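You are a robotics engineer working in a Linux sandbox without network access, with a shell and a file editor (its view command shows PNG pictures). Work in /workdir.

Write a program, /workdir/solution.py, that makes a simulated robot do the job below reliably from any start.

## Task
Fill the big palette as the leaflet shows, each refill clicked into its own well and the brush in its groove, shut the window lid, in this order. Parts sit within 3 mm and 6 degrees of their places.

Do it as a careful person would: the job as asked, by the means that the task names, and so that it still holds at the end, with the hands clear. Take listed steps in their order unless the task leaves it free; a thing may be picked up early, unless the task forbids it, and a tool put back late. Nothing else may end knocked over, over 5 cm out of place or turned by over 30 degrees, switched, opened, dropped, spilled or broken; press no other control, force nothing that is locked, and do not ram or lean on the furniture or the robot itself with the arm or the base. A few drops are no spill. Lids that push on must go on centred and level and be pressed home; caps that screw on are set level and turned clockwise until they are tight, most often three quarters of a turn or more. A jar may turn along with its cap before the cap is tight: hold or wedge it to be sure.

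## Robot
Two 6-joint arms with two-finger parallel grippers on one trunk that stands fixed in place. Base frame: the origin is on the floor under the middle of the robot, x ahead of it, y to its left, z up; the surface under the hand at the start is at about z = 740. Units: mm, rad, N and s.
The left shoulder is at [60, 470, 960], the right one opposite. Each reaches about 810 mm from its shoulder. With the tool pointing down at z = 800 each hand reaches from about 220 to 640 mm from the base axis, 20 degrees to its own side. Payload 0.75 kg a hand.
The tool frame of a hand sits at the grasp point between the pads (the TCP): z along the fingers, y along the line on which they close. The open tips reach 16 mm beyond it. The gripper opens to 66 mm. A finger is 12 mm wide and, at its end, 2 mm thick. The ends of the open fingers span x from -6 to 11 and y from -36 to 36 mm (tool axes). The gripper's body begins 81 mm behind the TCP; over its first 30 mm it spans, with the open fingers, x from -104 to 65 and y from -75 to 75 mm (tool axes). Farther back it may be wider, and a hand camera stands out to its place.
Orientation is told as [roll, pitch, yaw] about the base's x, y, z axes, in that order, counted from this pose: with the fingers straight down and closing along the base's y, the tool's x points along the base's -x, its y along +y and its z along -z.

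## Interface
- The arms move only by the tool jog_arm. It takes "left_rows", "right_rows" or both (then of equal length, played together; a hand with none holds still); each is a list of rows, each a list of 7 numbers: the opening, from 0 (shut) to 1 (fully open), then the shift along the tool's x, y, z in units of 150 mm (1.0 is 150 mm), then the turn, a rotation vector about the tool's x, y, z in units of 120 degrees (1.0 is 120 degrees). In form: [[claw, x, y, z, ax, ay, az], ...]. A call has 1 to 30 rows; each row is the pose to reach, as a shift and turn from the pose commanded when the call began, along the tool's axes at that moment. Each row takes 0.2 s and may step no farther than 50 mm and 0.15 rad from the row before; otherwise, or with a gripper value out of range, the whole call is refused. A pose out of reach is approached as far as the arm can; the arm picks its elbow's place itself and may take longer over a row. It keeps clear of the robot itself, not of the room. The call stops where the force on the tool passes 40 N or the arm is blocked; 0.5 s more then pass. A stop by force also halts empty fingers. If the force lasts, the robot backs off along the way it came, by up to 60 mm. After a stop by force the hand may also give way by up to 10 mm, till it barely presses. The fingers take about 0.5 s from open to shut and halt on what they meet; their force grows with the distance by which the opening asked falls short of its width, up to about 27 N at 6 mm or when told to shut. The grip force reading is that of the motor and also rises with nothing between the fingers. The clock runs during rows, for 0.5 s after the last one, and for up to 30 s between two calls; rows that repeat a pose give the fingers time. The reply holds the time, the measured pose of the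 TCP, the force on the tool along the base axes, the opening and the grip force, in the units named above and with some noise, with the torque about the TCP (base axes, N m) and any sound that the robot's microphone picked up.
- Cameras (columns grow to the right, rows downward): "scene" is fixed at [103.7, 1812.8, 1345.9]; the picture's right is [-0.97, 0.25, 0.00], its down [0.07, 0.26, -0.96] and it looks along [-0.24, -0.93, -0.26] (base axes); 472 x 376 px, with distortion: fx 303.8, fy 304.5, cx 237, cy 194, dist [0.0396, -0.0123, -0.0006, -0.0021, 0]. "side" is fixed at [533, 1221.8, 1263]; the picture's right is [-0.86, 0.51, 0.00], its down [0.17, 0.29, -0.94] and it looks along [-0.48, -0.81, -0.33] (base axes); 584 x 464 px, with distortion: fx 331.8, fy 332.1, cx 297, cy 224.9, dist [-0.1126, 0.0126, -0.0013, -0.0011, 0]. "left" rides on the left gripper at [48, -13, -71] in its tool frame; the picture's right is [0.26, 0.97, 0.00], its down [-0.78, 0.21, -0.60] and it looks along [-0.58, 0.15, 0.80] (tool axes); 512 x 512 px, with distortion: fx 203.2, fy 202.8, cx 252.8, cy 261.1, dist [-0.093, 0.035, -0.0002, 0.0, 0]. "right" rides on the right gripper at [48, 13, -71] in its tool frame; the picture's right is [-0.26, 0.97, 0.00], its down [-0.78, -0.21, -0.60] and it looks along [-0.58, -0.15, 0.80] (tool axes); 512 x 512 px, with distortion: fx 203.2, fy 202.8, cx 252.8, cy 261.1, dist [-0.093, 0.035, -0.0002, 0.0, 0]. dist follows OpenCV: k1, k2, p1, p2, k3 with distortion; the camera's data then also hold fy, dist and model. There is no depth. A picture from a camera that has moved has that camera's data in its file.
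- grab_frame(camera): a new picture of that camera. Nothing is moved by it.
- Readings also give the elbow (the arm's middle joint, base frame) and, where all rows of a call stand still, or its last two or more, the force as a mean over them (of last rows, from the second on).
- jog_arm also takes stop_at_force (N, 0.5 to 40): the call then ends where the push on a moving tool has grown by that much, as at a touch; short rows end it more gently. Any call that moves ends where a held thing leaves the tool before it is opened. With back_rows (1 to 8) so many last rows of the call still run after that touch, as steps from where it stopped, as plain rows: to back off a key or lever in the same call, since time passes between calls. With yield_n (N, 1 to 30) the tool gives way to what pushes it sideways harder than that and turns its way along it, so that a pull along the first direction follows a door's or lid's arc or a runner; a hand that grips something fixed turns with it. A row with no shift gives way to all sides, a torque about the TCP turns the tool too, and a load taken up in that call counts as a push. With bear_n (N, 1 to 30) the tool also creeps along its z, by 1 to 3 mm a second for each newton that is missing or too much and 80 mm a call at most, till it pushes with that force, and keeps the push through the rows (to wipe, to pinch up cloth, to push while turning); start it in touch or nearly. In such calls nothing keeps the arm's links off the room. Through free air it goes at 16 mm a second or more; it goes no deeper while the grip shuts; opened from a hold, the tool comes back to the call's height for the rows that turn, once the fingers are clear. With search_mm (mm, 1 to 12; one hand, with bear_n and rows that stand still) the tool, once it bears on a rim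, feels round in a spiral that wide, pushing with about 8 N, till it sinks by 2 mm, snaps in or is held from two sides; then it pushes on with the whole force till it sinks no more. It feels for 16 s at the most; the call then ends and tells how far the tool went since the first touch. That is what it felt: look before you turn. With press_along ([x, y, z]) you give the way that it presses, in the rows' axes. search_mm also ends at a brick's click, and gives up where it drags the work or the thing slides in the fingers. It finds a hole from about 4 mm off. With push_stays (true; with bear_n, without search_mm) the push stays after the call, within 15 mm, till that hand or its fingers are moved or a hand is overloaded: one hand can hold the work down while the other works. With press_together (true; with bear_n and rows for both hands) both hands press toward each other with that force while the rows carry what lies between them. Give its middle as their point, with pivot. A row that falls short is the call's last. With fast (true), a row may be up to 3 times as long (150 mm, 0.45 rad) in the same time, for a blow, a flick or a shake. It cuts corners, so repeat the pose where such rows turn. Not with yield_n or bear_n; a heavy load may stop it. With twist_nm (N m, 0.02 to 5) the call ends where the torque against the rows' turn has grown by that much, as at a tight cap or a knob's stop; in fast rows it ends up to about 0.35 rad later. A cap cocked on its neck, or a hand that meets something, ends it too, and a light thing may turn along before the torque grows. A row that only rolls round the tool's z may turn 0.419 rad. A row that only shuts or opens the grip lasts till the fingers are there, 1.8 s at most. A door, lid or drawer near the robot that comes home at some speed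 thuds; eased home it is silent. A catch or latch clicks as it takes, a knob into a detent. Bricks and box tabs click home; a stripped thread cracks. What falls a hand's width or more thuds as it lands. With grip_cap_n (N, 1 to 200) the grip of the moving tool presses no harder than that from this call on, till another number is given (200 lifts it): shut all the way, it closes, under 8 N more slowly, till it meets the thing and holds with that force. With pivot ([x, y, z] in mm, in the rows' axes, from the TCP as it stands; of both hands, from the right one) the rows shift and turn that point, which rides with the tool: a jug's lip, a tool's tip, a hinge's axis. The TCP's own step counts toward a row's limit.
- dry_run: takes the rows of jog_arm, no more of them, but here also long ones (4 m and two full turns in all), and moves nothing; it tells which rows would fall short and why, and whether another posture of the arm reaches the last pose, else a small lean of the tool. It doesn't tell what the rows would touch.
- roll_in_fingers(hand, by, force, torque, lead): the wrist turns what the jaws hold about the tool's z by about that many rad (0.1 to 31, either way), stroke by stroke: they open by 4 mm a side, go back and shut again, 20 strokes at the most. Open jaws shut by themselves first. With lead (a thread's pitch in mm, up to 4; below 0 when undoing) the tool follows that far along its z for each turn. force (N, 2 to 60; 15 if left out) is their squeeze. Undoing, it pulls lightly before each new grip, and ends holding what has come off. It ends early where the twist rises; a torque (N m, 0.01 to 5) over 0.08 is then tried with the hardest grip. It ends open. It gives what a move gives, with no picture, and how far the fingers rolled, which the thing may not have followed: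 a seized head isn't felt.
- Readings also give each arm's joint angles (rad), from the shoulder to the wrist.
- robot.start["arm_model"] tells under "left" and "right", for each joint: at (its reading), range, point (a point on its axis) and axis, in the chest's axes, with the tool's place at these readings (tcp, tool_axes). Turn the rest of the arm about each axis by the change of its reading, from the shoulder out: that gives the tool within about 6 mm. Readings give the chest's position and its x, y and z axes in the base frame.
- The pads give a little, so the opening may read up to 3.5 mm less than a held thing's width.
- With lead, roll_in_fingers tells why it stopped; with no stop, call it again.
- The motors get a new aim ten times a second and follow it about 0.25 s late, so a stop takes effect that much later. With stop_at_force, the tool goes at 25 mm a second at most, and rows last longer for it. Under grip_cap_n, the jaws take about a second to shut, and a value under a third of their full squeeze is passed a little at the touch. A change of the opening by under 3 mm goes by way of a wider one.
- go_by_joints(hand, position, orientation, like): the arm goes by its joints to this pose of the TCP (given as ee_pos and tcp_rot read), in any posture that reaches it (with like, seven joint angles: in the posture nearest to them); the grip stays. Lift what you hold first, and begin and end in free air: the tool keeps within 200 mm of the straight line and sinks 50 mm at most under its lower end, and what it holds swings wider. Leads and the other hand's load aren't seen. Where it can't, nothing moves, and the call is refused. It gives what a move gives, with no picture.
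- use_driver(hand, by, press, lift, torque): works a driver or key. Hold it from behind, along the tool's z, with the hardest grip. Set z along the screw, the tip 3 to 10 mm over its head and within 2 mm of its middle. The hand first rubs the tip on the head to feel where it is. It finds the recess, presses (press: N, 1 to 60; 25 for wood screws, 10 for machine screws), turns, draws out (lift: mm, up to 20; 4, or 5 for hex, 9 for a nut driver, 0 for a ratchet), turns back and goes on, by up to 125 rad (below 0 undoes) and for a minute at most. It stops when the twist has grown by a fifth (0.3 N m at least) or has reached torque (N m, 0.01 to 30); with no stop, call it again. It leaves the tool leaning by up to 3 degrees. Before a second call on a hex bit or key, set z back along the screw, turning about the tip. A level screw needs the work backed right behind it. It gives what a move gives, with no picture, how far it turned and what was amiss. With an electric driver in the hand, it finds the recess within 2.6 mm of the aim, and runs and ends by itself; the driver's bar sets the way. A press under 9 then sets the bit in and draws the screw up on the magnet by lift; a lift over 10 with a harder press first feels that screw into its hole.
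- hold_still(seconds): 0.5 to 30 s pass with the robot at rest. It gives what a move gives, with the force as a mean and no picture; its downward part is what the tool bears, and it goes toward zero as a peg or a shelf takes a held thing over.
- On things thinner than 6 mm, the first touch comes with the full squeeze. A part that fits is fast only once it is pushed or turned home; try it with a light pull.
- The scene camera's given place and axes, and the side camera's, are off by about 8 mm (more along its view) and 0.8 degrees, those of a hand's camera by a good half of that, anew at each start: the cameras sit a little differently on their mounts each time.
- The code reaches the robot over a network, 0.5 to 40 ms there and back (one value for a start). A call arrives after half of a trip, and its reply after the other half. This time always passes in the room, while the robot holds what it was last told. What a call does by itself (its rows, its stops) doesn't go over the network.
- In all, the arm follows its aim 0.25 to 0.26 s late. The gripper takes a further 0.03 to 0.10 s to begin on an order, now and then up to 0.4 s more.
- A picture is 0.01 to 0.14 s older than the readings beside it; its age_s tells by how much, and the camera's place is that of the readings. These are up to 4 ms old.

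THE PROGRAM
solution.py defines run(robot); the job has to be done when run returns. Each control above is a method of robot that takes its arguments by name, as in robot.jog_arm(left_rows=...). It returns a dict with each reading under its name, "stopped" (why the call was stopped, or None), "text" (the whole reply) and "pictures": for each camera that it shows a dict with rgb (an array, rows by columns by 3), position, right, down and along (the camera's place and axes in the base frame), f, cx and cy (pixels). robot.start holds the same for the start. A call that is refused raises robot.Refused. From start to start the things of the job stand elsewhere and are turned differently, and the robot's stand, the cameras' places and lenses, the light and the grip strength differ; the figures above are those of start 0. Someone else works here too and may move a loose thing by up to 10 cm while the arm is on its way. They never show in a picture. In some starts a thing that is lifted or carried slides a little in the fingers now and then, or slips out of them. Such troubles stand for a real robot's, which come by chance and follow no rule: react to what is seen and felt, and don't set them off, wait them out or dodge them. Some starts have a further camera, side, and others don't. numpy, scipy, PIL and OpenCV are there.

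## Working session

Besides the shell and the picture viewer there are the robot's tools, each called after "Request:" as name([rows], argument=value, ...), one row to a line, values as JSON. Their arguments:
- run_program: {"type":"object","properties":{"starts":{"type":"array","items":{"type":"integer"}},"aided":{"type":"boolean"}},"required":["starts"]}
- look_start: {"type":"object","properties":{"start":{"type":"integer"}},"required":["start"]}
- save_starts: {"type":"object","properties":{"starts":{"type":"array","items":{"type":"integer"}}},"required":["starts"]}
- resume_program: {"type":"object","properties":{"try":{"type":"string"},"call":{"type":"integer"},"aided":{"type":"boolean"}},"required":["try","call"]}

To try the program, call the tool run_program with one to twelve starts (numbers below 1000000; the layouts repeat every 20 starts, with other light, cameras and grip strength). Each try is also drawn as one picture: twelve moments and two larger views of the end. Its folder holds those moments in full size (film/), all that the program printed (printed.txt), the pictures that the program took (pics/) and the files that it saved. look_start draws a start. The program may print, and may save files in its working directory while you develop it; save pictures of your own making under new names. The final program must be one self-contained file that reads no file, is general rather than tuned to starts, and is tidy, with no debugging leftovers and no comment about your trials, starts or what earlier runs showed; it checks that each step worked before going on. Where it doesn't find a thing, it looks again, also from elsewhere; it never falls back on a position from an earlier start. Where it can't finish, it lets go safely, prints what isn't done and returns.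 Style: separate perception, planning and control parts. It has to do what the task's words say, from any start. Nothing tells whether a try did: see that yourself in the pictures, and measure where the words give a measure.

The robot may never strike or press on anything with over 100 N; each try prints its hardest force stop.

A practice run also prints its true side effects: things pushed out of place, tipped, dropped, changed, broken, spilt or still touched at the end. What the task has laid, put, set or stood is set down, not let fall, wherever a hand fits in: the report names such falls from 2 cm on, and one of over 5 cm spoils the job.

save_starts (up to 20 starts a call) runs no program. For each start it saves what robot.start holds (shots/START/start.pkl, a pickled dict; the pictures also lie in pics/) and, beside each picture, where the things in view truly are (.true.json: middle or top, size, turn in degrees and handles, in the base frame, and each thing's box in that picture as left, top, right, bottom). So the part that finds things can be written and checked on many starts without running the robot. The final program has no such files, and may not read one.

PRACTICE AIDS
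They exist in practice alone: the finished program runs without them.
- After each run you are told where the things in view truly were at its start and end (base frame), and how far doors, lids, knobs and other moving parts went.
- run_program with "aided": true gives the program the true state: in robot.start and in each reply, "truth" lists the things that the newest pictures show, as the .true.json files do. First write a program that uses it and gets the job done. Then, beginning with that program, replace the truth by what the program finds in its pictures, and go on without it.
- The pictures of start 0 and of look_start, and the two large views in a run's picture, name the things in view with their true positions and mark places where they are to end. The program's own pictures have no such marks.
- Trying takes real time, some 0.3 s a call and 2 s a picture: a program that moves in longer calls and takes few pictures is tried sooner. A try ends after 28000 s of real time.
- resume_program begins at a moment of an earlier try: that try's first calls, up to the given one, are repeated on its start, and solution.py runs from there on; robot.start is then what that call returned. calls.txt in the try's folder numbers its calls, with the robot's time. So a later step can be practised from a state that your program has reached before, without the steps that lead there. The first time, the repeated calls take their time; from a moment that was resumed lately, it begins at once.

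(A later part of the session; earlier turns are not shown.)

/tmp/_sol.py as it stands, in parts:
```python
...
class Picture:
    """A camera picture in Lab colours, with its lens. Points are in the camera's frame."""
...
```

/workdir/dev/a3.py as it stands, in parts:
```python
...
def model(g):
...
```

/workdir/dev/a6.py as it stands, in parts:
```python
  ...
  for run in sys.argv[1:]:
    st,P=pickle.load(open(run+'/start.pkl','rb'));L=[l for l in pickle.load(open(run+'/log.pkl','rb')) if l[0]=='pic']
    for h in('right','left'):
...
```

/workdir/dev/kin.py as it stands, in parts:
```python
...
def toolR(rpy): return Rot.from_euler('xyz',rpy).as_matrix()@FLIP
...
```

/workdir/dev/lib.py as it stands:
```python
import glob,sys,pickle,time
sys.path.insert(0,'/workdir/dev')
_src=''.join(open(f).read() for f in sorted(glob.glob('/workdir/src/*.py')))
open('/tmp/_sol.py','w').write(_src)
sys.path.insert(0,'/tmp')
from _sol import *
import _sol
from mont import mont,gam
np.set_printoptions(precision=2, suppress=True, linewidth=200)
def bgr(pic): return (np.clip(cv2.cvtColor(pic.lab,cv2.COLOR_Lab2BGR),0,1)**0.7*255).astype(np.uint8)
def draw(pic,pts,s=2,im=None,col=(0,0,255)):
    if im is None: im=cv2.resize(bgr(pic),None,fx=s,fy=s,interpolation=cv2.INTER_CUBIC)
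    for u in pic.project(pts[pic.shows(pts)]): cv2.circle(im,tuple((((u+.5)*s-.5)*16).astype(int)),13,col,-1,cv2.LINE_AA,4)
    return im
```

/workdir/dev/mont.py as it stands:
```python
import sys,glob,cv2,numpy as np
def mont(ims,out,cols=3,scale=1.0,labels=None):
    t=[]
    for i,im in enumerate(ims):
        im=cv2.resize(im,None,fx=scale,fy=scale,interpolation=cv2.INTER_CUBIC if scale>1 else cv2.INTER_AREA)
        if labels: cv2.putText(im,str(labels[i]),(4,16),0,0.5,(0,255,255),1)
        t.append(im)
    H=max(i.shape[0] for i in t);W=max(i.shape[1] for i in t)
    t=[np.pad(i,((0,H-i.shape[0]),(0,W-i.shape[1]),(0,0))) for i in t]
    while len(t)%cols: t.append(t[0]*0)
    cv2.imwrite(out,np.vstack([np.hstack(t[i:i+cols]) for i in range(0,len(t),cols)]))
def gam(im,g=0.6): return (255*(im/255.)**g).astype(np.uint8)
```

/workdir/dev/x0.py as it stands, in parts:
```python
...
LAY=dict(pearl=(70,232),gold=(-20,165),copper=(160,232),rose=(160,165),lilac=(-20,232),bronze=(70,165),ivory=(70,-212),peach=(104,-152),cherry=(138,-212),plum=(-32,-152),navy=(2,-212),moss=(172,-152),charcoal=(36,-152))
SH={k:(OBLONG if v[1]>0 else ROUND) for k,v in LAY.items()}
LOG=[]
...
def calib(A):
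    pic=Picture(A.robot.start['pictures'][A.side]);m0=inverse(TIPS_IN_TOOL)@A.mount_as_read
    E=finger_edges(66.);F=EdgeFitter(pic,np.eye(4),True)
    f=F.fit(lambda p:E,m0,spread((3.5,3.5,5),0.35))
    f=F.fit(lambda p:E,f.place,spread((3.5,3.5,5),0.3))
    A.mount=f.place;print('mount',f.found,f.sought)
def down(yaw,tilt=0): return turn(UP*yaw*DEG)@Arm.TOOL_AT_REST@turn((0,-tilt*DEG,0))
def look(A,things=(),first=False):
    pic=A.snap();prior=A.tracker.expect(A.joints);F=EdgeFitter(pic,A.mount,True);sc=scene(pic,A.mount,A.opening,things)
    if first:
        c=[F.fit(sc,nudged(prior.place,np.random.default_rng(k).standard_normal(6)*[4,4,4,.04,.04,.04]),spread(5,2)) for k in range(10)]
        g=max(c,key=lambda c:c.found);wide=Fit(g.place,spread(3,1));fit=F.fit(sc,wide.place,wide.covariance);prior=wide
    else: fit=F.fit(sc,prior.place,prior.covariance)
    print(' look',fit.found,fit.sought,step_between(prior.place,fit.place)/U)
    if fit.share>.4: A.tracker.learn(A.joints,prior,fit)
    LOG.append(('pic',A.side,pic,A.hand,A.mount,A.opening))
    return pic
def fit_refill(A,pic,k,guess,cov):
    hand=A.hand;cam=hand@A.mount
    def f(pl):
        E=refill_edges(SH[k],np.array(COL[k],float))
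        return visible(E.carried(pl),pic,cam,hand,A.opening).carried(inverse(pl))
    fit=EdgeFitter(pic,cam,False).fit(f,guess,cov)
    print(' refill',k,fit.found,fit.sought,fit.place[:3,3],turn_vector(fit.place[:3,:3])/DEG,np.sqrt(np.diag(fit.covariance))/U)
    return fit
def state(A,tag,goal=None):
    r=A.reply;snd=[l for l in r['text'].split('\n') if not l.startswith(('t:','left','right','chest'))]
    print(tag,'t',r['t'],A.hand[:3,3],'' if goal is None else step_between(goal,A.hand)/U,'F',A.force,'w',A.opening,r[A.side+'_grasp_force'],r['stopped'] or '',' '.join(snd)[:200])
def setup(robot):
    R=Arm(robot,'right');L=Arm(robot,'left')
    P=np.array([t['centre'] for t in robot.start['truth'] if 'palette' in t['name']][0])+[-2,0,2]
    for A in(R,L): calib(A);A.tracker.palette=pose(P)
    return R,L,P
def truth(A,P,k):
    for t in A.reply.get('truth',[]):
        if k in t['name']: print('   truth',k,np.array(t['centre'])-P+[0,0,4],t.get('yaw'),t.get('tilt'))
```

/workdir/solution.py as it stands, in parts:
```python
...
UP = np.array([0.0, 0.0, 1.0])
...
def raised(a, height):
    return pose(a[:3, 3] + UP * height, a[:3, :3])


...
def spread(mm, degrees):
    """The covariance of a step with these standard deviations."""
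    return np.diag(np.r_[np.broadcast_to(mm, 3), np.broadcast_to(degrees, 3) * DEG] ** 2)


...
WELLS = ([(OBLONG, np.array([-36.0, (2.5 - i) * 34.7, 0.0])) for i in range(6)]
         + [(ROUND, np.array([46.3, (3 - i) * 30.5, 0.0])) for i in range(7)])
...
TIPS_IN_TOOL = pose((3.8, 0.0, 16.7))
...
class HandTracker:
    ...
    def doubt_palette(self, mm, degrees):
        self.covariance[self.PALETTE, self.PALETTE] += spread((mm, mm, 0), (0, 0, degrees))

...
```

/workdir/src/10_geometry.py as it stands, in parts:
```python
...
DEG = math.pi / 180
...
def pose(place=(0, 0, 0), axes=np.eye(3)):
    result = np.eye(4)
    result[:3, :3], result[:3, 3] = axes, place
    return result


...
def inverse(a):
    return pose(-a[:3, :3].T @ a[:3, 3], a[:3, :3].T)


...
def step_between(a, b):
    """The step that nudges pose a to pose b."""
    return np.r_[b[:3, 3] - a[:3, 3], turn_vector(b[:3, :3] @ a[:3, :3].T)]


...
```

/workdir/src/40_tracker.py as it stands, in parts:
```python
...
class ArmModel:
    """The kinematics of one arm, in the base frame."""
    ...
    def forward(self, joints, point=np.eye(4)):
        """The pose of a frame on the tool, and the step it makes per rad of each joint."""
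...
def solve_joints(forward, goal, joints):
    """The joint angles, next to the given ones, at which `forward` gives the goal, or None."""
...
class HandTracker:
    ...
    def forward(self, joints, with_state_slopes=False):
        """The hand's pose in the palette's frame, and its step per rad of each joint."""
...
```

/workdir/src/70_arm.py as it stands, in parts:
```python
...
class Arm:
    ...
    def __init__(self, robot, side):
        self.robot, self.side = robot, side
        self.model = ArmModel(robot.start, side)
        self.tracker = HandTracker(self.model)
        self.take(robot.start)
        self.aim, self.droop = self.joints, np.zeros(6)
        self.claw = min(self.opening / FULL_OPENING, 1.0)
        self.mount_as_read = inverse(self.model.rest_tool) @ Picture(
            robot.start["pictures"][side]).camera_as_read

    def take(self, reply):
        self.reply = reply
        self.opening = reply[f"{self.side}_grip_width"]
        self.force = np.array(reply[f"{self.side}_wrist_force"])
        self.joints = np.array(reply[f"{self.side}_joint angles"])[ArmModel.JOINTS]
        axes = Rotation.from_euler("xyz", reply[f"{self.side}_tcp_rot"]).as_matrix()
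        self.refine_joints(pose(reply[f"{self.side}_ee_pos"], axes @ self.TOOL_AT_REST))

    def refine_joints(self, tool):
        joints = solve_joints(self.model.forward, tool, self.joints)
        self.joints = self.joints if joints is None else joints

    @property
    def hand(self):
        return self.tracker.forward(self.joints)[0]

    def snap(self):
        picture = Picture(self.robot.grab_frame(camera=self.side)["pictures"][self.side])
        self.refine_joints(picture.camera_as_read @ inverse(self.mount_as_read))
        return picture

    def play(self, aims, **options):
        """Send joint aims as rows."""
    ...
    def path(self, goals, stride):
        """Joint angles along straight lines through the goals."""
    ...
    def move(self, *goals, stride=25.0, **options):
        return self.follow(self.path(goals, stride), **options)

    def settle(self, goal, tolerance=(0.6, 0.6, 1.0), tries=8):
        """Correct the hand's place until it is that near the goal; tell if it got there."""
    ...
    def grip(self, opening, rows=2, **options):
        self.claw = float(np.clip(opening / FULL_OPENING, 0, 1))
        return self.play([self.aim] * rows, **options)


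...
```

```bash
cd /workdir; cat runs/006_start0/printed.txt | cut -c1-200; ls runs/006_start0/pics
```

```text
mount 115 116
mount 116 116
 look 546 578 [-0.04  0.03 -0.01 -0.01 -0.02  0.  ]
 look 460 497 [-1.75 -0.67  0.31  0.06  0.06 -0.03]
 look 29 32 [ 1.36 -0.23  0.56 -0.09 -0.23 -0.05]
 refill ivory 30 30 [  69.87 -211.87    7.04] [-0. -0. -0.] [0.16 0.42 0.7  0.3  0.3  0.3 ]
above t 15.2 [  71.27 -212.59   13.04] [ 1.4  -0.72  1.51  0.18 -0.15 -0.23] F [0.7 0.3 3.7] w 40.0 0.0  
at t 16.0 [  70.31 -212.15    4.42] [ 0.44 -0.27  0.88 -0.04 -0.01 -0.28] F [-0.3 -0.4  3.3] w 40.0 0.0  
True
settled t 16.0 [  70.31 -212.15    4.42] [ 0.44 -0.27  0.88 -0.04 -0.01 -0.28] F [-0.3 -0.4  3.3] w 40.0 0.0  
 look 14 17 [ 0.14 -0.22 -0.53  0.02  0.03  0.04]
 refill ivory 30 30 [  70.01 -212.48    7.26] [ 0.01 -0.   -0.  ] [0.15 0.39 0.51 0.29 0.3  0.3 ]
grip t 17.2 [  70.24 -212.28    3.63] [ 0.36 -0.41  0.09 -0.02  0.04  0.1 ] F [0.  0.2 3.2] w 24.8 26.6  
   truth ivory [  72. -212.    9.] 90.0 4
lift t 18.0 [  68.49 -212.3    18.41] [-1.39 -0.43 -1.13 -0.27  0.44  0.16] F [ 0.8 -0.2 -6. ] w 24.8 26.8  
   truth ivory [  71. -212.   23.] 90.0 3
over t 21.2 [45.59 87.78 15.02] [-0.93 -3.92 -4.35 -1.2  -0.21  0.6 ] F [ -6.7 -11.4   2.3] w 24.8 27.6  
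hover t 22.0 [48.2  92.55  7.95] [ 1.68  0.85 -0.42  0.26 -0.19  0.02] F [1.6 2.1 2.7] w 24.8 26.6  
 look 77 84 [ 0.05 -0.05  0.23  0.03 -0.01  0.08]
 refill ivory 17 23 [50.39 93.1  11.89] [ 1.62 -1.17  0.03] [0.3  0.56 0.72 1.3  1.75 0.3 ]
   truth ivory [51. 92. 14.] 90.0 4
held [-0.65  0.3  -3.96]
False
hover t 28.4 [46.13 91.21  4.32] [-0.47 -0.47 -1.67  0.01  0.52  0.07] F [-3.9 -5.  -1.7] w 24.8 26.7  
   truth ivory [49. 91. 10.] 90.0 3
down3 t 29.1 [47.9  93.95  4.08] [ 1.3   2.27 -1.91  0.39 -0.28  0.03] F [-1.  -1.1  2.8] w 24.8 27.0  
   truth ivory [50. 94. 10.] 90.0 4
down6 t 29.9 [47.76 93.97  2.37] [ 1.16  2.28 -3.62  0.45 -0.28  0.04] F [-6.1 -9.4  7.7] w 24.5 27.5  
   truth ivory [50. 94.  8.] 90.0 4
down9 t 30.7 [47.83 94.36  2.25] [ 1.23  2.67 -3.73  0.45 -0.17 -0.05] F [ -8.  -11.5   9.7] w 24.5 27.2  
   truth ivory [50. 94.  8.] 89.0 4
down13 t 31.4 [48.09 95.02  2.22] [ 1.49  3.34 -3.76  0.68 -0.17  0.07] F [ -6.4 -10.6  16.2] w 24.5 27.2  
   truth ivory [51. 95.  8.] 89.0 5
down17 t 32.2 [48.68 95.86  1.36] [ 2.08  4.18 -4.63  0.67 -0.51  0.11] F [ -7.9 -12.6  17.2] w 24.4 27.3  
   truth ivory [51. 95.  9.] 90.0 2
open t 34.1 [48.93 99.65  2.33] [ 2.33  7.97 -3.66  0.88 -0.69  0.28] F [-5.3 -7.4  2.3] w 33.8 0.1  
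up t 35.1 [45.37 91.73 19.8 ]  F [ 8.1 11.1 -5.2] w 33.8 0.0  
 look 18 110 [ 0.04 -0.38 -0.24 -0.06 -0.04  0.05]
 refill ivory 7 30 [50.55 92.54  6.18] [-1.02  0.69 -0.  ] [0.4  0.5  0.86 1.91 1.9  0.3 ]
   truth ivory [52. 94.  8.] 87.0 10
 look 9 9 [ 0.25  0.    0.22 -0.02 -0.08  0.03]
 refill peach 30 30 [ 104.27 -151.91    6.82] [-0.01  0.    0.  ] [0.17 0.4  0.7  0.3  0.3  0.3 ]
above t 38.9 [ 104.9  -152.65   13.94] [ 0.63 -0.74  2.62  0.3  -0.24 -0.07] F [0.9 0.  3.1] w 39.5 0.1  
at t 39.7 [ 104.35 -151.76    4.73] [ 0.08  0.15  1.41  0.36 -0.05 -0.27] F [-6.7 -4.4  2.6] w 39.5 0.0  
True
settled t 41.2 [ 104.37 -151.41    3.94] [ 0.1   0.5   0.61  0.24 -0.09  0.06] F [ 1.4  0.4 -1.7] w 39.5 0.1  
 look 0 0 [0. 0. 0. 0. 0. 0.]
 refill peach 30 30 [ 104.02 -152.03    6.93] [-0.01 -0.    0.  ] [0.15 0.38 0.49 0.29 0.29 0.3 ]
grip t 42.5 [ 103.56 -153.03    3.7 ] [-0.71 -1.12  0.38 -0.33  0.04 -0.04] F [ 0.  -0.7  0. ] w 24.8 27.3  
   truth peach [ 106. -153.    8.] 90.0 3
lift t 43.2 [ 103.44 -152.21   17.93] [-0.83 -0.3  -1.39 -0.11  0.15 -0.08] F [-0.1  0.7 -4.8] w 24.8 26.7  
   truth peach [ 105. -152.   22.] 90.0 3
over t 45.6 [40.07 61.15 17.5 ] [-5.77  1.15 -2.28 -0.62  0.    0.5 ] F [-5.9 -9.2  1.8] w 24.8 26.1  
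hover t 46.4 [43.53 61.78  7.  ] [-2.31  1.77 -1.78 -0.33 -0.26  0.23] F [-2.1 -2.3  3.1] w 24.8 27.2  
 look 11 97 [-0.1  -1.14 -0.77 -0.   -0.08  0.11]
 refill peach 19 23 [45.96 62.98  9.59] [ 0.84 -0.96  0.2 ] [0.28 0.53 0.69 1.22 1.61 0.3 ]
   truth peach [46. 62. 12.] 90.0 4
held [-0.85 -0.18 -3.01]
True
hover t 49.5 [46.53 61.13  7.09] [ 0.41  0.34  0.21 -0.82 -0.73 -0.27] F [ 3.4  5.3 -0.7] w 24.8 27.1  
   truth peach [49. 61. 12.] 90.0 4
down3 t 50.2 [47.98 60.21  4.94] [ 1.87 -0.58 -1.94 -0.25 -0.11 -0.1 ] F [-1.5 -0.7  3.1] w 24.8 26.9  
   truth peach [51. 60. 10.] 90.0 3
down6 t 51.0 [48.1  61.25  2.81] [ 1.98  0.46 -4.07  0.15 -0.22  0.02] F [0.2 0.1 3.8] w 24.8 27.5  
   truth peach [51. 61.  8.] 90.0 4
down9 t 51.7 [47.85 61.77  1.79] [ 1.74  0.98 -5.09  0.26 -0.21  0.26] F [ 0.  -0.5  6.4] w 24.8 26.5  
   truth peach [51. 62.  7.] 90.0 4
down13 t 52.5 [48.23 62.23  1.69] [ 2.12  1.44 -5.19  0.38 -0.23 -0.02] F [-3.1 -4.5 10.1] w 24.8 26.6  
   truth peach [51. 62.  7.] 90.0 4
down17 t 53.3 [48.73 62.55  1.78] [ 2.61  1.76 -5.1   0.44 -0.24 -0.14] F [-5.  -9.1 16.3] w 24.8 26.8  
   truth peach [51. 62.  7.] 90.0 4
open t 55.0 [50.37 64.23  5.14] [ 4.25  3.44 -1.74  0.43 -0.14 -0.04] F [-7.4 -9.3  2.4] w 33.8 0.1  
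up t 55.9 [47.34 58.94 24.32]  F [ 8.5 11.8 -4.6] w 33.8 0.1  
 look 12 122 [ 0.08 -0.91 -0.57 -0.04 -0.11  0.16]
 refill peach 30 30 [50.53 61.21  5.9 ] [-0.01 -0.14  0.  ] [0.19 0.44 0.7  1.31 1.53 0.3 ]
   truth peach [51. 61.  7.] 85.0 0
 look 18 18 [-0.08 -0.19 -0.01 -0.02  0.01  0.01]
 refill cherry 30 30 [ 138.38 -212.16    6.71] [-0.01  0.    0.  ] [0.18 0.3  0.73 0.3  0.3  0.3 ]
above t 60.0 [ 139.33 -210.96   15.85] [ 0.95  1.2   4.64  0.42 -0.55  0.31] F [1.3 1.  3.7] w 39.8 0.0  
at t 60.7 [ 138.06 -211.14    2.96] [-0.33  1.02 -0.25  0.09 -0.01  0.09] F [-7.4 -4.1  3.9] w 39.8 0.0  
True
settled t 62.2 [ 138.77 -212.74    3.06] [ 0.39 -0.58 -0.14 -0.36 -0.19 -0.49] F [-1.2 -1.8 -0.8] w 39.8 0.0  
 look 12 12 [ 0.06 -0.05  0.15 -0.03 -0.01 -0.01]
 refill cherry 30 30 [ 138.31 -212.1     6.89] [-0.01  0.    0.  ] [0.14 0.26 0.52 0.3  0.3  0.3 ]
grip t 63.5 [ 138.31 -212.79    3.29] [-0.07 -0.63  0.09 -0.39 -0.15 -0.5 ] F [-3.  -2.8  0. ] w 24.6 27.1  
   truth cherry [ 140. -212.    9.] 90.0 1
lift t 64.3 [ 136.05 -211.36   18.32] [-2.33  0.8  -0.88 -0.1   0.51 -0.12] F [ 0.8  0.5 -6. ] w 24.6 27.3  
   truth cherry [ 138. -211.   24.] 90.0 1
over t 67.1 [44.24 28.11 17.81] [-2.06 -1.7  -1.59 -0.53 -0.23  0.33] F [-6.4 -9.1  1.9] w 24.6 26.6  
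hover t 67.9 [47.73 31.65  8.91] [ 1.43  1.84  0.5   0.16 -0.59  0.1 ] F [-4.2 -5.8  3.4] w 24.6 26.9  
 look 15 118 [-0.76 -1.4  -0.54  0.02  0.04  0.23]
 refill cherry 22 22 [49.89 32.72 12.45] [ 1.24 -0.86  0.1 ] [0.24 0.36 0.75 1.49 1.76 0.3 ]
   truth cherry [50. 32. 15.] 90.0 2
held [-0.42 -0.15 -4.2 ]
False
hover t 74.0 [48.7  33.38  7.42] [ 2.55  3.3   1.62 -0.17 -0.33  0.05] F [2.8 4.6 0.5] w 24.6 26.6  
   truth cherry [51. 34. 14.] 90.0 2
down3 t 74.8 [48.77 30.66  1.69] [ 2.63  0.59 -4.11  0.13 -0.31 -0.28] F [ 6.9  9.7 -4. ] w 24.6 27.1  
   truth cherry [51. 31.  8.] 90.0 2
down6 t 75.5 [48.65 30.67  0.48] [ 2.51  0.6  -5.32  0.19 -0.31 -0.21] F [6.1 9.2 3.6] w 24.6 27.2  
   truth cherry [51. 31.  7.] 90.0 2
down9 t 76.3 [48.65 30.8   0.36] [ 2.5   0.72 -5.44  0.29 -0.3   0.14] F [-0.4 -1.7 10.1] w 24.6 26.7  
   truth cherry [51. 32.  7.] 90.0 2
down13 t 77.0 [48.79 31.02  0.33] [ 2.65  0.94 -5.48  0.41 -0.18  0.09] F [-2.3 -3.9 13.8] w 24.6 26.9  
   truth cherry [51. 32.  7.] 90.0 2
down17 t 77.8 [48.95 31.26  0.26] [ 2.8   1.19 -5.55  0.42 -0.43 -0.25] F [ -9.5 -14.7  18.2] w 24.6 27.7  
   truth cherry [51. 32.  7.] 90.0 2
open t 79.7 [52.38 33.73  1.3 ] [ 6.23  3.65 -4.5   0.41 -0.22 -0.42] F [-6.4 -7.4  1.9] w 33.5 0.0  
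up t 80.7 [49.23 29.51 23.62]  F [ 8.2 10.5 -4.6] w 33.5 0.1  
 look 20 148 [ 0.12  0.63 -0.21  0.07 -0.11 -0.07]
 refill cherry 30 30 [51.04 32.93  6.38] [-0.3  -0.28  0.  ] [0.21 0.33 0.75 1.57 1.73 0.3 ]
   truth cherry [52. 33.  7.] 85.0 0
Traceback (most recent call last):
  File "solution.py", line 729, in run
    pickle.dump(LOG,open('log.pkl','wb'))
    ~~~~~~~~~~~^^^^^^^^^^^^^^^^^^^^^^^^^^
_pickle.PicklingError: Can't pickle <class '<run_path>.Picture'>: import of module '<run_path>' failed
000_left.json
000_left.png
000_right.json
000_right.png
000_scene.json
000_scene.png
000_side.json
000_side.png
004_right.json
004_right.png
007_right.json
007_right.png
009_right.json
009_right.png
012_right.json
012_right.png
018_right.json
018_right.png
034_right.json
034_right.png
039_right.json
039_right.png
041_right.json
041_right.png
047_right.json
047_right.png
053_right.json
053_right.png
064_right.json
064_right.png
068_right.json
068_right.png
071_right.json
071_right.png
076_right.json
076_right.png
082_right.json
082_right.png
098_right.json
098_right.png
103_right.json
103_right.png
```

```bash
cd /workdir; python - <<'E'
import sys;sys.path.insert(0,'dev')
from lib import *
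from kin import toolR
U=np.array([1,1,1,DEG,DEG,DEG])
run='runs/005_start0'
st,P=pickle.load(open(run+'/start.pkl','rb'));L=[l for l in pickle.load(open(run+'/log.pkl','rb')) if l[0]=='pic']
h='right'
tool=lambda d:pose(d[h+'_ee_pos'],toolR(d[h+'_tcp_rot']))
m0=inverse(tool(st))@Picture(st['pictures'][h]).camera_as_read
M=ArmModel(st,h);print(step_between(M.rest_tool,tool(st))/U, m0[:3,3])
for l in L[:16]:
    print(step_between(tool(l[4]),Picture(l[3]['pictures'][h]).camera_as_read@inverse(m0))/U, l[3]['text'][:80].replace('\n','|'))
E
sed -n 1,45p runs/006_start0/calls.txt | cut -c1-220; grep -i -c click runs/006_start0/calls.txt
```

```text
[ 0.2  -0.2   0.1  -0.03  0.03  0.  ] [ 47.55  14.5  -70.66]
[ 0.07  0.07 -0.24 -0.04  0.08  0.03] taken
[ 1.39  0.06 -0.29 -0.14  0.09  0.04] taken
[ 1.96  1.3  -0.49 -0.08  0.09  0.08] taken
[ 2.32  1.42 -0.41 -0.09 -0.04  0.  ] taken
[ 2.42  1.2  -0.25 -0.13  0.06  0.04] taken
[ 2.49  1.39 -0.18  0.01 -0.01 -0.01] taken
[ 2.3   1.16 -0.1  -0.06 -0.03  0.02] taken
[ 2.4   0.98 -0.18 -0.06  0.04 -0.04] taken
[ 2.69  1.06 -0.33 -0.06  0.06 -0.05] taken
[ 2.25  0.95 -0.56 -0.07 -0.03 -0.03] taken
[ 2.5   1.24 -0.23 -0.12  0.03 -0.03] taken
[ 2.3   1.21 -0.33 -0.03 -0.06 -0.01] taken
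[ 2.39  1.33 -0.06 -0.04  0.   -0.01] taken
[ 2.27  1.22 -0.6  -0.12  0.06  0.03] taken
[ 1.62  0.81 -0.18 -0.08  0.01 -0.02] taken
[ 2.81  1.1  -0.36 -0.07  0.03 -0.03] taken
1 4.0 s jog_arm
2 6.5 s jog_arm
3 6.6 s grab_frame
4 12.3 s jog_arm
5 12.4 s grab_frame
6 14.3 s jog_arm
7 14.3 s grab_frame
8 15.2 s jog_arm
9 16.0 s jog_arm
10 16.0 s grab_frame
11 17.2 s jog_arm
12 18.0 s jog_arm
13 21.2 s jog_arm
14 22.0 s jog_arm
15 22.0 s grab_frame
16 22.9 s jog_arm
17 23.9 s jog_arm
18 24.6 s jog_arm
19 25.4 s jog_arm
20 26.1 s jog_arm
21 26.9 s jog_arm
22 27.6 s jog_arm
23 28.4 s jog_arm
24 29.1 s jog_arm
25 29.9 s jog_arm
26 30.7 s jog_arm
27 31.4 s jog_arm
28 32.2 s jog_arm
29 32.2 s grab_frame
30 33.0 s jog_arm
31 34.1 s jog_arm
32 35.1 s jog_arm
33 35.1 s grab_frame
34 38.0 s jog_arm
35 38.0 s grab_frame
36 38.9 s jog_arm
37 39.7 s jog_arm
38 40.4 s jog_arm
39 41.2 s jog_arm
40 41.2 s grab_frame
41 42.5 s jog_arm
42 43.2 s jog_arm
43 45.6 s jog_arm
44 46.4 s jog_arm
45 46.4 s grab_frame
0
```

View /workdir/runs/006_start0/pics/076_right.png

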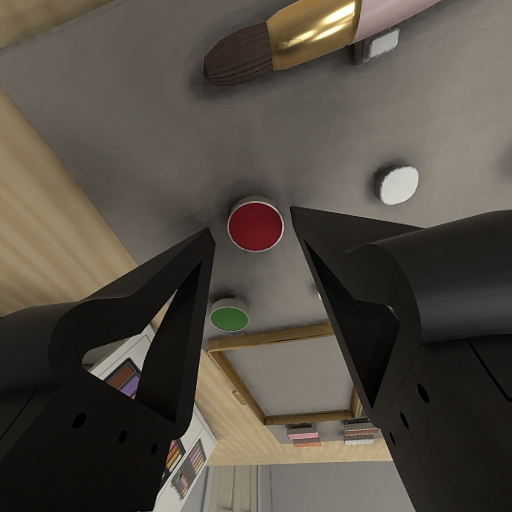

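```bash
cd /workdir; cat > dev/a8.py <<'E'
from lib import *
from kin import toolR
import matplotlib; 
E
python -c "import matplotlib" ; cat > dev/a8.py <<'E'
from lib import *
from kin import toolR
for run,sn in (('004_start0',0),('005_start0',0),('005_start13',13),('005_start17',17),('005_start7',7)):
  st=pickle.load(open(f'shots/{sn}/start.pkl','rb'))
  for h in ('right','left'):
    M=ArmModel(st,h);X=[];Y=[];G=[]
    for l in pickle.load(open(f'runs/{run}/log.pkl','rb')):
        if l[0]!='jog' or l[1]!=h:continue
        d=l[4];q=np.array(d[h+'_joint angles'])[M.JOINTS]
        q=solve_joints(M.forward,pose(d[h+'_ee_pos'],toolR(d[h+'_tcp_rot'])),q);qc=solve_joints(M.forward,pose(l[5],l[6]),q)
        if qc is None or np.abs(qc-q).max()>.06: continue
        J=M.forward(q)[1];w=np.r_[d[h+'_wrist_force'],np.array(d[h+'_ft_torque'])*1e3]
        X.append(q-qc);Y.append(J.T@w/1e3);G.append(-M.forward(q,pose((0,0,-130)))[1][2]/1e3)
    if len(X)<10: continue
    X=np.array(X);Y=np.array(Y);G=np.array(G)
    out=[]
    for j in range(6):
        A=np.c_[X[:,j],np.ones(len(X))];c=np.linalg.lstsq(A,Y[:,j],rcond=None)[0]
        out.append('%6.1f %5.1f (%.2f/%.2f)'%(c[0],-c[1]/c[0]*1e3,(Y[:,j]-A@c).std(),Y[:,j].std()))
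    print(run,h[0],' | '.join(out))
    print('      tau range',np.percentile(Y,5,axis=0),np.percentile(Y,95,axis=0))
    if run[:3]=='004':
        for x,y in list(zip(X,Y))[:34]: print(x*1e3,y)
E
python dev/a8.py
```

```text
004_start0 r   29.0   0.5 (0.25/0.28) |   12.1 -26.8 (0.43/0.45) |  332.4  -0.9 (1.66/2.34) |   39.1 -13.7 (0.14/0.21) |  242.3   1.5 (1.15/1.60) |   18.6   7.1 (0.07/0.11)
      tau range [-0.48 -0.39 -2.82 -0.32 -2.11 -0.15] [0.37 1.13 3.02 0.3  1.82 0.14]
[ -3.26   0.4    4.58 -11.59   7.18  -1.55] [ 0.16  0.46  2.86  0.03  1.94 -0.09]
[ -2.16  -2.19  -5.4  -14.26  -0.07  12.77] [-0.17 -0.56  0.54 -0.03  0.49  0.05]
[ -2.88  -0.52  -5.13 -12.48   4.86   8.  ] [ 0.12 -0.3   0.97  0.06  0.68  0.06]
[ -6.06   4.01  -6.8  -17.13   2.45   5.18] [ 0.01 -0.79 -1.7  -0.13 -0.79 -0.06]
[ -7.76   7.11  -5.17 -16.72  -2.69   1.02] [-0.35 -0.32 -1.9  -0.33 -1.19 -0.13]
[ -6.74  11.53  -4.07 -16.7   -0.53   4.8 ] [-0.12  0.35 -1.63 -0.26 -1.31 -0.15]
[ -3.4   14.82  -0.56 -20.71  -5.48   8.22] [ 0.33  0.51 -2.41 -0.06 -1.73 -0.13]
[ -6.49  18.87  -4.95 -15.38  -4.32   2.86] [-0.05  0.65 -2.3  -0.09 -1.86 -0.04]
[ -5.43  19.56  -4.24 -19.06  -6.14   3.79] [-0.25  0.61 -2.73 -0.2  -2.16 -0.1 ]
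[ -7.8   20.96  -6.32 -15.84  -3.57   3.45] [-0.37  0.37 -2.61 -0.24 -1.97 -0.02]
[ -3.98  19.7   -6.36 -20.73  -4.64   7.83] [-0.4   0.13 -2.84 -0.26 -2.06 -0.1 ]
[ -6.89  17.29  -2.2  -16.37  -6.26   2.29] [-0.29  0.56 -2.25 -0.22 -1.8  -0.11]
[ -5.69  18.13  -4.41 -12.48  -1.85   4.32] [-0.27  0.18 -2.79 -0.08 -2.05 -0.06]
[  0.92  13.61  -0.13 -10.5    7.18  10.26] [ 0.16  1.75  1.1   0.22 -0.04  0.14]
[  5.29   9.88   2.76 -14.48   9.32  15.  ] [-0.14  1.14  1.61  0.1   0.72  0.11]
[  4.75   5.1    0.69 -14.05   9.25  16.19] [-0.22  1.11  2.46  0.07  1.25  0.15]
[  5.74   0.07   5.94 -14.97  -5.6   14.54] [0.33 0.45 1.15 0.23 0.55 0.06]
[  1.7   -3.44   5.81 -10.98  -0.08  10.52] [0.   0.08 1.83 0.06 1.27 0.06]
[ 0.56 -1.04  0.23 -8.54  5.18 10.24] [0.01 0.51 3.04 0.14 1.75 0.12]
[  2.77   0.11  -1.55 -16.49   8.39  12.15] [-0.16  0.59  2.27  0.06  1.39  0.11]
[  1.17  -2.61   2.19 -12.06   6.91  10.29] [0.17 0.25 2.6  0.17 1.74 0.08]
[ 0.59 -0.99 -0.43 -6.5   8.01  6.8 ] [0.27 0.45 2.77 0.23 1.58 0.11]
[  5.77  -1.34   2.81 -11.83   0.56  12.33] [0.14 0.49 2.72 0.13 1.62 0.04]
[ 3.61  2.29 -4.6  -9.14  9.97 12.87] [0.24 0.4  2.84 0.31 1.67 0.17]
[  3.06   0.11  -0.45 -11.65   0.01   9.18] [-0.55 -0.36  1.63  0.05  1.32  0.19]
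[ 0.69 -0.91  1.53 -8.27  3.74  7.16] [-0.04  0.14  2.77  0.18  1.76  0.13]
[ -0.34  -1.74   3.7  -10.36  -0.65   9.81] [-0.    0.12  1.95  0.13  1.36  0.09]
[ -0.08  -3.26   3.01 -13.71   3.65  11.27] [-0.31  0.59  2.85  0.11  1.61  0.12]
[  2.39   0.2   -1.72 -13.99   8.65  10.14] [0.31 0.02 2.41 0.35 1.49 0.14]
[-1.04 -4.88  4.31 -8.58  4.79  4.12] [ 0.02 -0.05  1.39  0.06  1.04  0.07]
[  1.95  -6.33   5.7  -11.49   1.13   8.38] [0.4  0.19 2.02 0.3  1.34 0.06]
[ 0.02 -3.13  3.69 -7.7   5.9   6.52] [-0.55  0.17  2.74 -0.1   1.69  0.06]
[ 1.03 -5.66  6.61 -7.36 -0.18  8.08] [ 0.02 -0.26  1.88  0.2   1.44  0.09]
[ -2.4   -2.08   3.45 -13.54  -5.69   7.99] [ 0.19 -0.17  0.58  0.08  0.53 -0.06]
005_start0 r   28.8  -1.6 (0.25/0.27) |   77.2   1.7 (0.89/1.42) |  135.1  -2.5 (1.26/1.77) |    2.3 -13.9 (0.13/0.13) |  -19.5  -1.2 (1.09/1.09) |    3.1   8.1 (0.07/0.07)
      tau range [-0.37 -1.68 -2.59 -0.21 -1.8  -0.11] [0.43 2.52 3.06 0.21 2.03 0.11]
005_start0 l   32.5  -1.1 (0.31/0.34) |   75.2  -7.2 (1.26/1.70) |  123.5   3.1 (1.91/2.29) |    5.3  -0.5 (0.17/0.17) |   19.3  -6.1 (1.55/1.56) |    8.5  -0.8 (0.05/0.07)
      tau range [-0.54 -1.8  -3.09 -0.29 -2.3  -0.09] [0.55 2.93 3.89 0.28 2.86 0.12]
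005_start13 r   28.2  -0.6 (0.24/0.27) |   73.6   2.3 (1.04/1.43) |  200.0  -3.5 (1.40/2.24) |   -0.8  -7.6 (0.14/0.14) |   20.5   8.7 (1.32/1.32) |    5.7   4.9 (0.08/0.09)
      tau range [-0.41 -1.74 -3.19 -0.21 -2.18 -0.13] [0.41 2.51 3.73 0.24 2.28 0.16]
005_start13 l   36.7   0.8 (0.36/0.37) |   78.0  -1.6 (1.34/1.74) |  126.0  -0.3 (1.93/2.39) |    6.0   1.1 (0.15/0.16) |    4.0   2.0 (1.58/1.58) |    4.3  -1.0 (0.06/0.06)
      tau range [-0.61 -2.17 -3.25 -0.25 -2.4  -0.08] [0.64 2.85 4.41 0.22 2.94 0.12]
005_start17 r   44.8   1.1 (0.27/0.32) |   74.0   2.4 (0.99/1.43) |  165.9  -7.2 (1.28/1.91) |    5.0  -1.5 (0.15/0.15) |  -41.0   6.7 (1.22/1.25) |    8.3   0.0 (0.06/0.08)
      tau range [-0.52 -1.65 -2.89 -0.21 -2.05 -0.11] [0.43 2.58 3.42 0.23 2.5  0.13]
005_start7 r   51.4   0.7 (0.22/0.28) |   81.6   1.3 (0.94/1.38) |  204.4  -2.4 (0.81/1.86) |    0.7  -9.1 (0.18/0.18) |  -48.4   5.1 (0.98/1.00) |    7.5   0.8 (0.07/0.09)
      tau range [-0.43 -1.71 -2.5  -0.23 -1.56 -0.11] [0.44 2.32 3.13 0.3  1.94 0.15]Traceback (most recent call last):
  File "<string>", line 1, in <module>
    import matplotlib
ModuleNotFoundError: No module named 'matplotlib'
```

```bash
cd /workdir; python - <<'E'
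import re
s=open('src/70_arm.py').read()
s=s.replace('''        self.mount_as_read = inverse(self.model.rest_tool) @ Picture(
            robot.start["pictures"][side]).camera_as_read
''','')
s=s.replace('''        self.joints = np.array(reply[f"{self.side}_joint angles"])[ArmModel.JOINTS]
        axes = Rotation.from_euler("xyz", reply[f"{self.side}_tcp_rot"]).as_matrix()
        self.refine_joints(pose(reply[f"{self.side}_ee_pos"], axes @ self.TOOL_AT_REST))

    def refine_joints(self, tool):
        joints = solve_joints(self.model.forward, tool, self.joints)
        self.joints = self.joints if joints is None else joints
''','''        coarse = np.array(reply[f"{self.side}_joint angles"])[ArmModel.JOINTS]
        axes = Rotation.from_euler("xyz", reply[f"{self.side}_tcp_rot"]).as_matrix()
        tool = pose(reply[f"{self.side}_ee_pos"], axes @ self.TOOL_AT_REST)
        fine = solve_joints(self.model.forward, tool, coarse)
        self.joints = coarse if fine is None else fine
''')
s=s.replace('''        picture = Picture(self.robot.grab_frame(camera=self.side)["pictures"][self.side])
        self.refine_joints(picture.camera_as_read @ inverse(self.mount_as_read))
        return picture
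''','''        return Picture(self.robot.grab_frame(camera=self.side)["pictures"][self.side])
''')
open('src/70_arm.py','w').write(s)
s=open('dev/x0.py').read()
s=s.replace("m0=inverse(TIPS_IN_TOOL)@A.mount_as_read","m0=inverse(A.model.rest_tool@TIPS_IN_TOOL)@pic.camera_as_read")
s=s.replace("LOG.append(('pic',A.side,pic,A.hand,A.mount,A.opening))","LOG.append(('pic',A.side,A.hand,A.mount,A.opening))")
s=s.replace("print(tag,'t',r['t'],","LOG.append(('st',tag,A.side,A.joints,A.aim,A.droop.copy(),r))\n    print(tag,'t',r['t'],")
s+='''
STIFF=np.array([43,265,227,10,37,10.4])*1e3
def push(A,goal,f,rows=2,**k):
    q=solve_joints(A.tracker.forward,goal,A.joints);J=A.tracker.forward(q)[1]
    dq=J[:3].T@np.array(f,float)/STIFF
    aim=q-A.droop+dq+A.FRICTION*np.clip(dq/0.004,-1,1)
    return A.play([A.aim+(aim-A.aim)*(i+1)/rows for i in range(rows)],**k)
'''
open('dev/x0.py','w').write(s)
E
cat > dev/x1.py <<'E'
def run(robot):
    R,L,P=setup(robot)
    L.move(pose((0,300,200),down(-90)))
    A=R
    A.move(pose((0,-60,130),down(0)));look(A,first=True)
    A.move(pose((0,-90,80),down(90)));look(A)
    A.move(pose((40,40,50),down(90)));look(A)
    done=[]
    for n,(k,wi) in enumerate((('cherry',8),('peach',10))):
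        tilt=0
        ax=down(90,tilt);pl=pose((*LAY[k],7))
        A.claw=40/66
        A.move(pose(pl[:3,3]+UP*25,ax));pic=look(A,done)
        pl=fit_refill(A,pic,k,pl,spread((3,3,.3),.3)).place
        g=pose(pl[:3,3]-UP*3,ax)
        A.move(raised(g,8));A.move(g);print(A.settle(g));state(A,'settled',g)
        A.grip(0,**({'grip_cap_n':12} if n else {}));state(A,'grip',g);truth(A,P,k)
        held=inverse(A.hand)@pl
        A.move(raised(g,16));state(A,'lift',raised(g,16));truth(A,P,k)
        seat=pose(WELLS[wi][1]+UP*5)
        g=raised(seat,18)@inverse(held);A.move(g)
        g=raised(seat,7)@inverse(held);A.move(g);state(A,'hover',g)
        if n: A.tracker.doubt_palette(3,1)
        pic=look(A,done+[(SH[k],held,True)]);f=fit_refill(A,pic,k,A.hand@held,spread((1,1,1),(2,2,.3)));truth(A,P,k)
        held=inverse(A.hand)@f.place;print('held',held[:3,3])
        g=pose(seat[:3,3]+UP*5-ax@held[:3,3],ax);print(A.settle(g));state(A,'hover',g);truth(A,P,k)
        A.move(raised(g,-3),free=False);state(A,'touch',g);truth(A,P,k)
        for f in (2,5,10,15,20,26,32):
            push(A,pose((*g[:2,3],A.hand[2,3]),ax),(0,0,-f));state(A,'push%d'%f,g);truth(A,P,k)
            if 'click' in A.reply['text']:break
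        push(A,A.hand,(0,0,-3));A.grip(34);state(A,'open',g);truth(A,P,k);truth(A,P,'palette')
        A.move(raised(g,15),free=False);state(A,'up');done.append((SH[k],seat,False));A.tracker.doubt_palette(2,1);pic=look(A,done)
        fit_refill(A,pic,k,seat,spread((1,1,1),(2,2,.3)));truth(A,P,k)
        A.grip(0,grip_cap_n=200);g=pose(seat[:3,3],ax);A.move(raised(g,5));A.settle(raised(g,5));A.move(g,free=False)
        for f in (2,5,10,15,20,26,32,38):
            push(A,A.hand,(0,0,-f));state(A,'push%d'%f,g);truth(A,P,k)
            if 'click' in A.reply['text'] or A.reply['stopped']:break
        push(A,A.hand,(0,0,-2));A.move(raised(g,20),free=False);truth(A,P,'palette');A.tracker.doubt_palette(2,1);pic=look(A,done)
    pickle.dump(LOG,open('log.pkl','wb'))
E
cat src/*.py dev/x0.py dev/x1.py > solution.py
```

```text
(no output)
```

Request:
run_program(starts=[0], aided=true)

```text
start 0: the program crashed; ended at 52 s after 49 calls; force stops 1, the hardest at 40 N; side effects: none; picture: runs/007_start0/film.png
truly, at the start (base frame, mm): pink eye brush middle [375.0, -330.0, 761.0], turned 0.0 degrees; pearl highlighter refill middle [375.0, 172.0, 759.0], turned -90.0 degrees; gold highlighter refill middle [285.0, 105.0, 759.0], turned -90.0 degrees; copper highlighter refill middle [465.0, 172.0, 759.0], turned -90.0 degrees; rose highlighter refill middle [465.0, 105.0, 759.0], turned -90.0 degrees; lilac highlighter refill middle [285.0, 172.0, 759.0], turned -90.0 degrees; bronze highlighter refill middle [375.0, 105.0, 759.0], turned -90.0 degrees; ivory eyeshadow refill middle [375.0, -272.0, 759.0], turned 90.0 degrees; peach eyeshadow refill middle [409.0, -212.0, 759.0], turned 90.0 degrees; cherry eyeshadow refill middle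 [443.0, -272.0, 759.0], turned 90.0 degrees; plum eyeshadow refill middle [273.0, -212.0, 759.0], turned 90.0 degrees; navy eyeshadow refill middle [307.0, -272.0, 759.0], turned 90.0 degrees; moss eyeshadow refill middle [477.0, -212.0, 759.0], turned 90.0 degrees; charcoal eyeshadow refill middle [341.0, -212.0, 759.0], turned 90.0 degrees; window lid middle [445.0, -60.0, 750.0], turned to 180.0 degrees (shut 0.0, open 180.0); big refill palette middle [307.0, -60.0, 754.0], turned -90.0 degrees
truly, at the end (base frame, mm): pink eye brush middle [375.0, -330.0, 761.0], turned 0.0 degrees; pearl highlighter refill middle [375.0, 172.0, 759.0], turned -90.0 degrees; gold highlighter refill middle [285.0, 105.0, 759.0], turned -90.0 degrees; copper highlighter refill middle [465.0, 172.0, 759.0], turned -90.0 degrees; rose highlighter refill middle [465.0, 105.0, 759.0], turned -90.0 degrees; lilac highlighter refill middle [285.0, 172.0, 759.0], turned -90.0 degrees; bronze highlighter refill middle [375.0, 105.0, 759.0], turned -90.0 degrees; ivory eyeshadow refill middle [375.0, -272.0, 759.0], turned 90.0 degrees; peach eyeshadow refill middle [409.0, -212.0, 759.0], turned 90.0 degrees; cherry eyeshadow refill middle [351.0, -30.0, 758.0], turned 90.0 degrees; plum eyeshadow refill middle [273.0, -212.0, 759.0], turned 90.0 degrees; moss eyeshadow refill middle [477.0, -212.0, 759.0], turned 90.0 degrees; charcoal eyeshadow refill middle [341.0, -212.0, 759.0], turned 90.0 degrees; window lid middle [445.0, -61.0, 750.0], turned to 180.0 degrees (shut 0.0, open 180.0); beige work board middle [375.0, -60.0, 750.0], turned -90.0 degrees; big refill palette middle [307.0, -60.0, 754.0], turned -90.0 degrees
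truly, parts that move: window lid turns from 0 (shut) to 180 (open) degrees: 180 at the start, 180 to 180 on the way, 180 at the end
d: snap
   truth cherry [47. 30.  5.] 89.0 0
push10 t 44.7 [44.32 26.73  4.53] [-1.98 -3.77 -0.47 -0.4   0.32 -0.15] F [ 4.8  6.8 11.9] w 0.2 19.0  
   truth cherry [47. 30.  5.] 89.0 0
push15 t 45.6 [44.33 26.7   4.42] [-1.97 -3.8  -0.58 -0.23  0.21 -0.19] F [ 5.5  6.4 17.2] w 0.2 19.2  
   truth cherry [47. 30.  5.] 89.0 0
push20 t 46.6 [44.36 26.61  4.41] [-1.94 -3.89 -0.59 -0.   -0.03 -0.28] F [ 1.6  1.3 18. ] w 0.2 17.9  
   truth cherry [47. 30.  5.] 89.0 0
push26 t 47.5 [44.4  26.62  4.26] [-1.9  -3.88 -0.74  0.34 -0.04 -0.32] F [ 4.3  7.  24.8] w 0.2 18.7  
   truth cherry [47. 30.  5.] 89.0 0
push32 t 48.5 [44.42 26.61  4.15] [-1.88 -3.89 -0.85  0.57 -0.21 -0.3 ] F [ 4.7  5.5 29.6] w 0.2 18.6  
   truth cherry [47. 30.  5.] 89.0 0
push38 t 49.9 [43.32 26.75  5.13] [-2.98 -3.75  0.13  0.69 -0.21 -0.23] F [-0.1  0.1  0.5] w 0.2 0.0 stopped in row 2 (right hand): the force on the tool passed its limit at 40 N (the readings are from after the stop); the commanded pose is now the measured one stops so far: 1, the hardest at 40 N stopped in row 2 (right hand): the force on the tool passed its limit at 40 N (the readings are from after the stop); the commanded pose is now the measured one
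   truth cherry [46. 30.  6.] 90.0 0
   truth palette [2. 0. 2.] -90.0 0
 look 220 241 [ 0.15 -0.33  0.08 -0.03  0.03 -0.06]
Traceback (most recent call last):
  File "solution.py", line 710, in run
    A.move(pose(pl[:3,3]+UP*25,ax));pic=look(A,done)
    ~~~~~~^^^^^^^^^^^^^^^^^^^^^^^^^
  File "solution.py", line 604, in move
    return self.follow(self.path(goals, stride), **options)
           ~~~~~~~~~~~^^^^^^^^^^^^^^^^^^^^^^^^^^^^^^^^^^^^^
  File "solution.py", line 596, in follow
    if self.play(aims[first:first + self.MOST_ROWS], **options)["stopped"]:
       ~~~~~~~~~^^^^^^^^^^^^^^^^^^^^^^^^^^^^^^^^^^^^^^^^^^^^^^^
  File "solution.py", line 570, in play
    self.take(self.robot.jog_arm(**{f"{self.side}_rows": rows}, **options))
              ~~~~~~~~~~~~~~~~~~^^^^^^^^^^^^^^^^^^^^^^^^^^^^^^^^^^^^^^^^^^
Refused: row 1 steps farther than a row can; nothing moved
```

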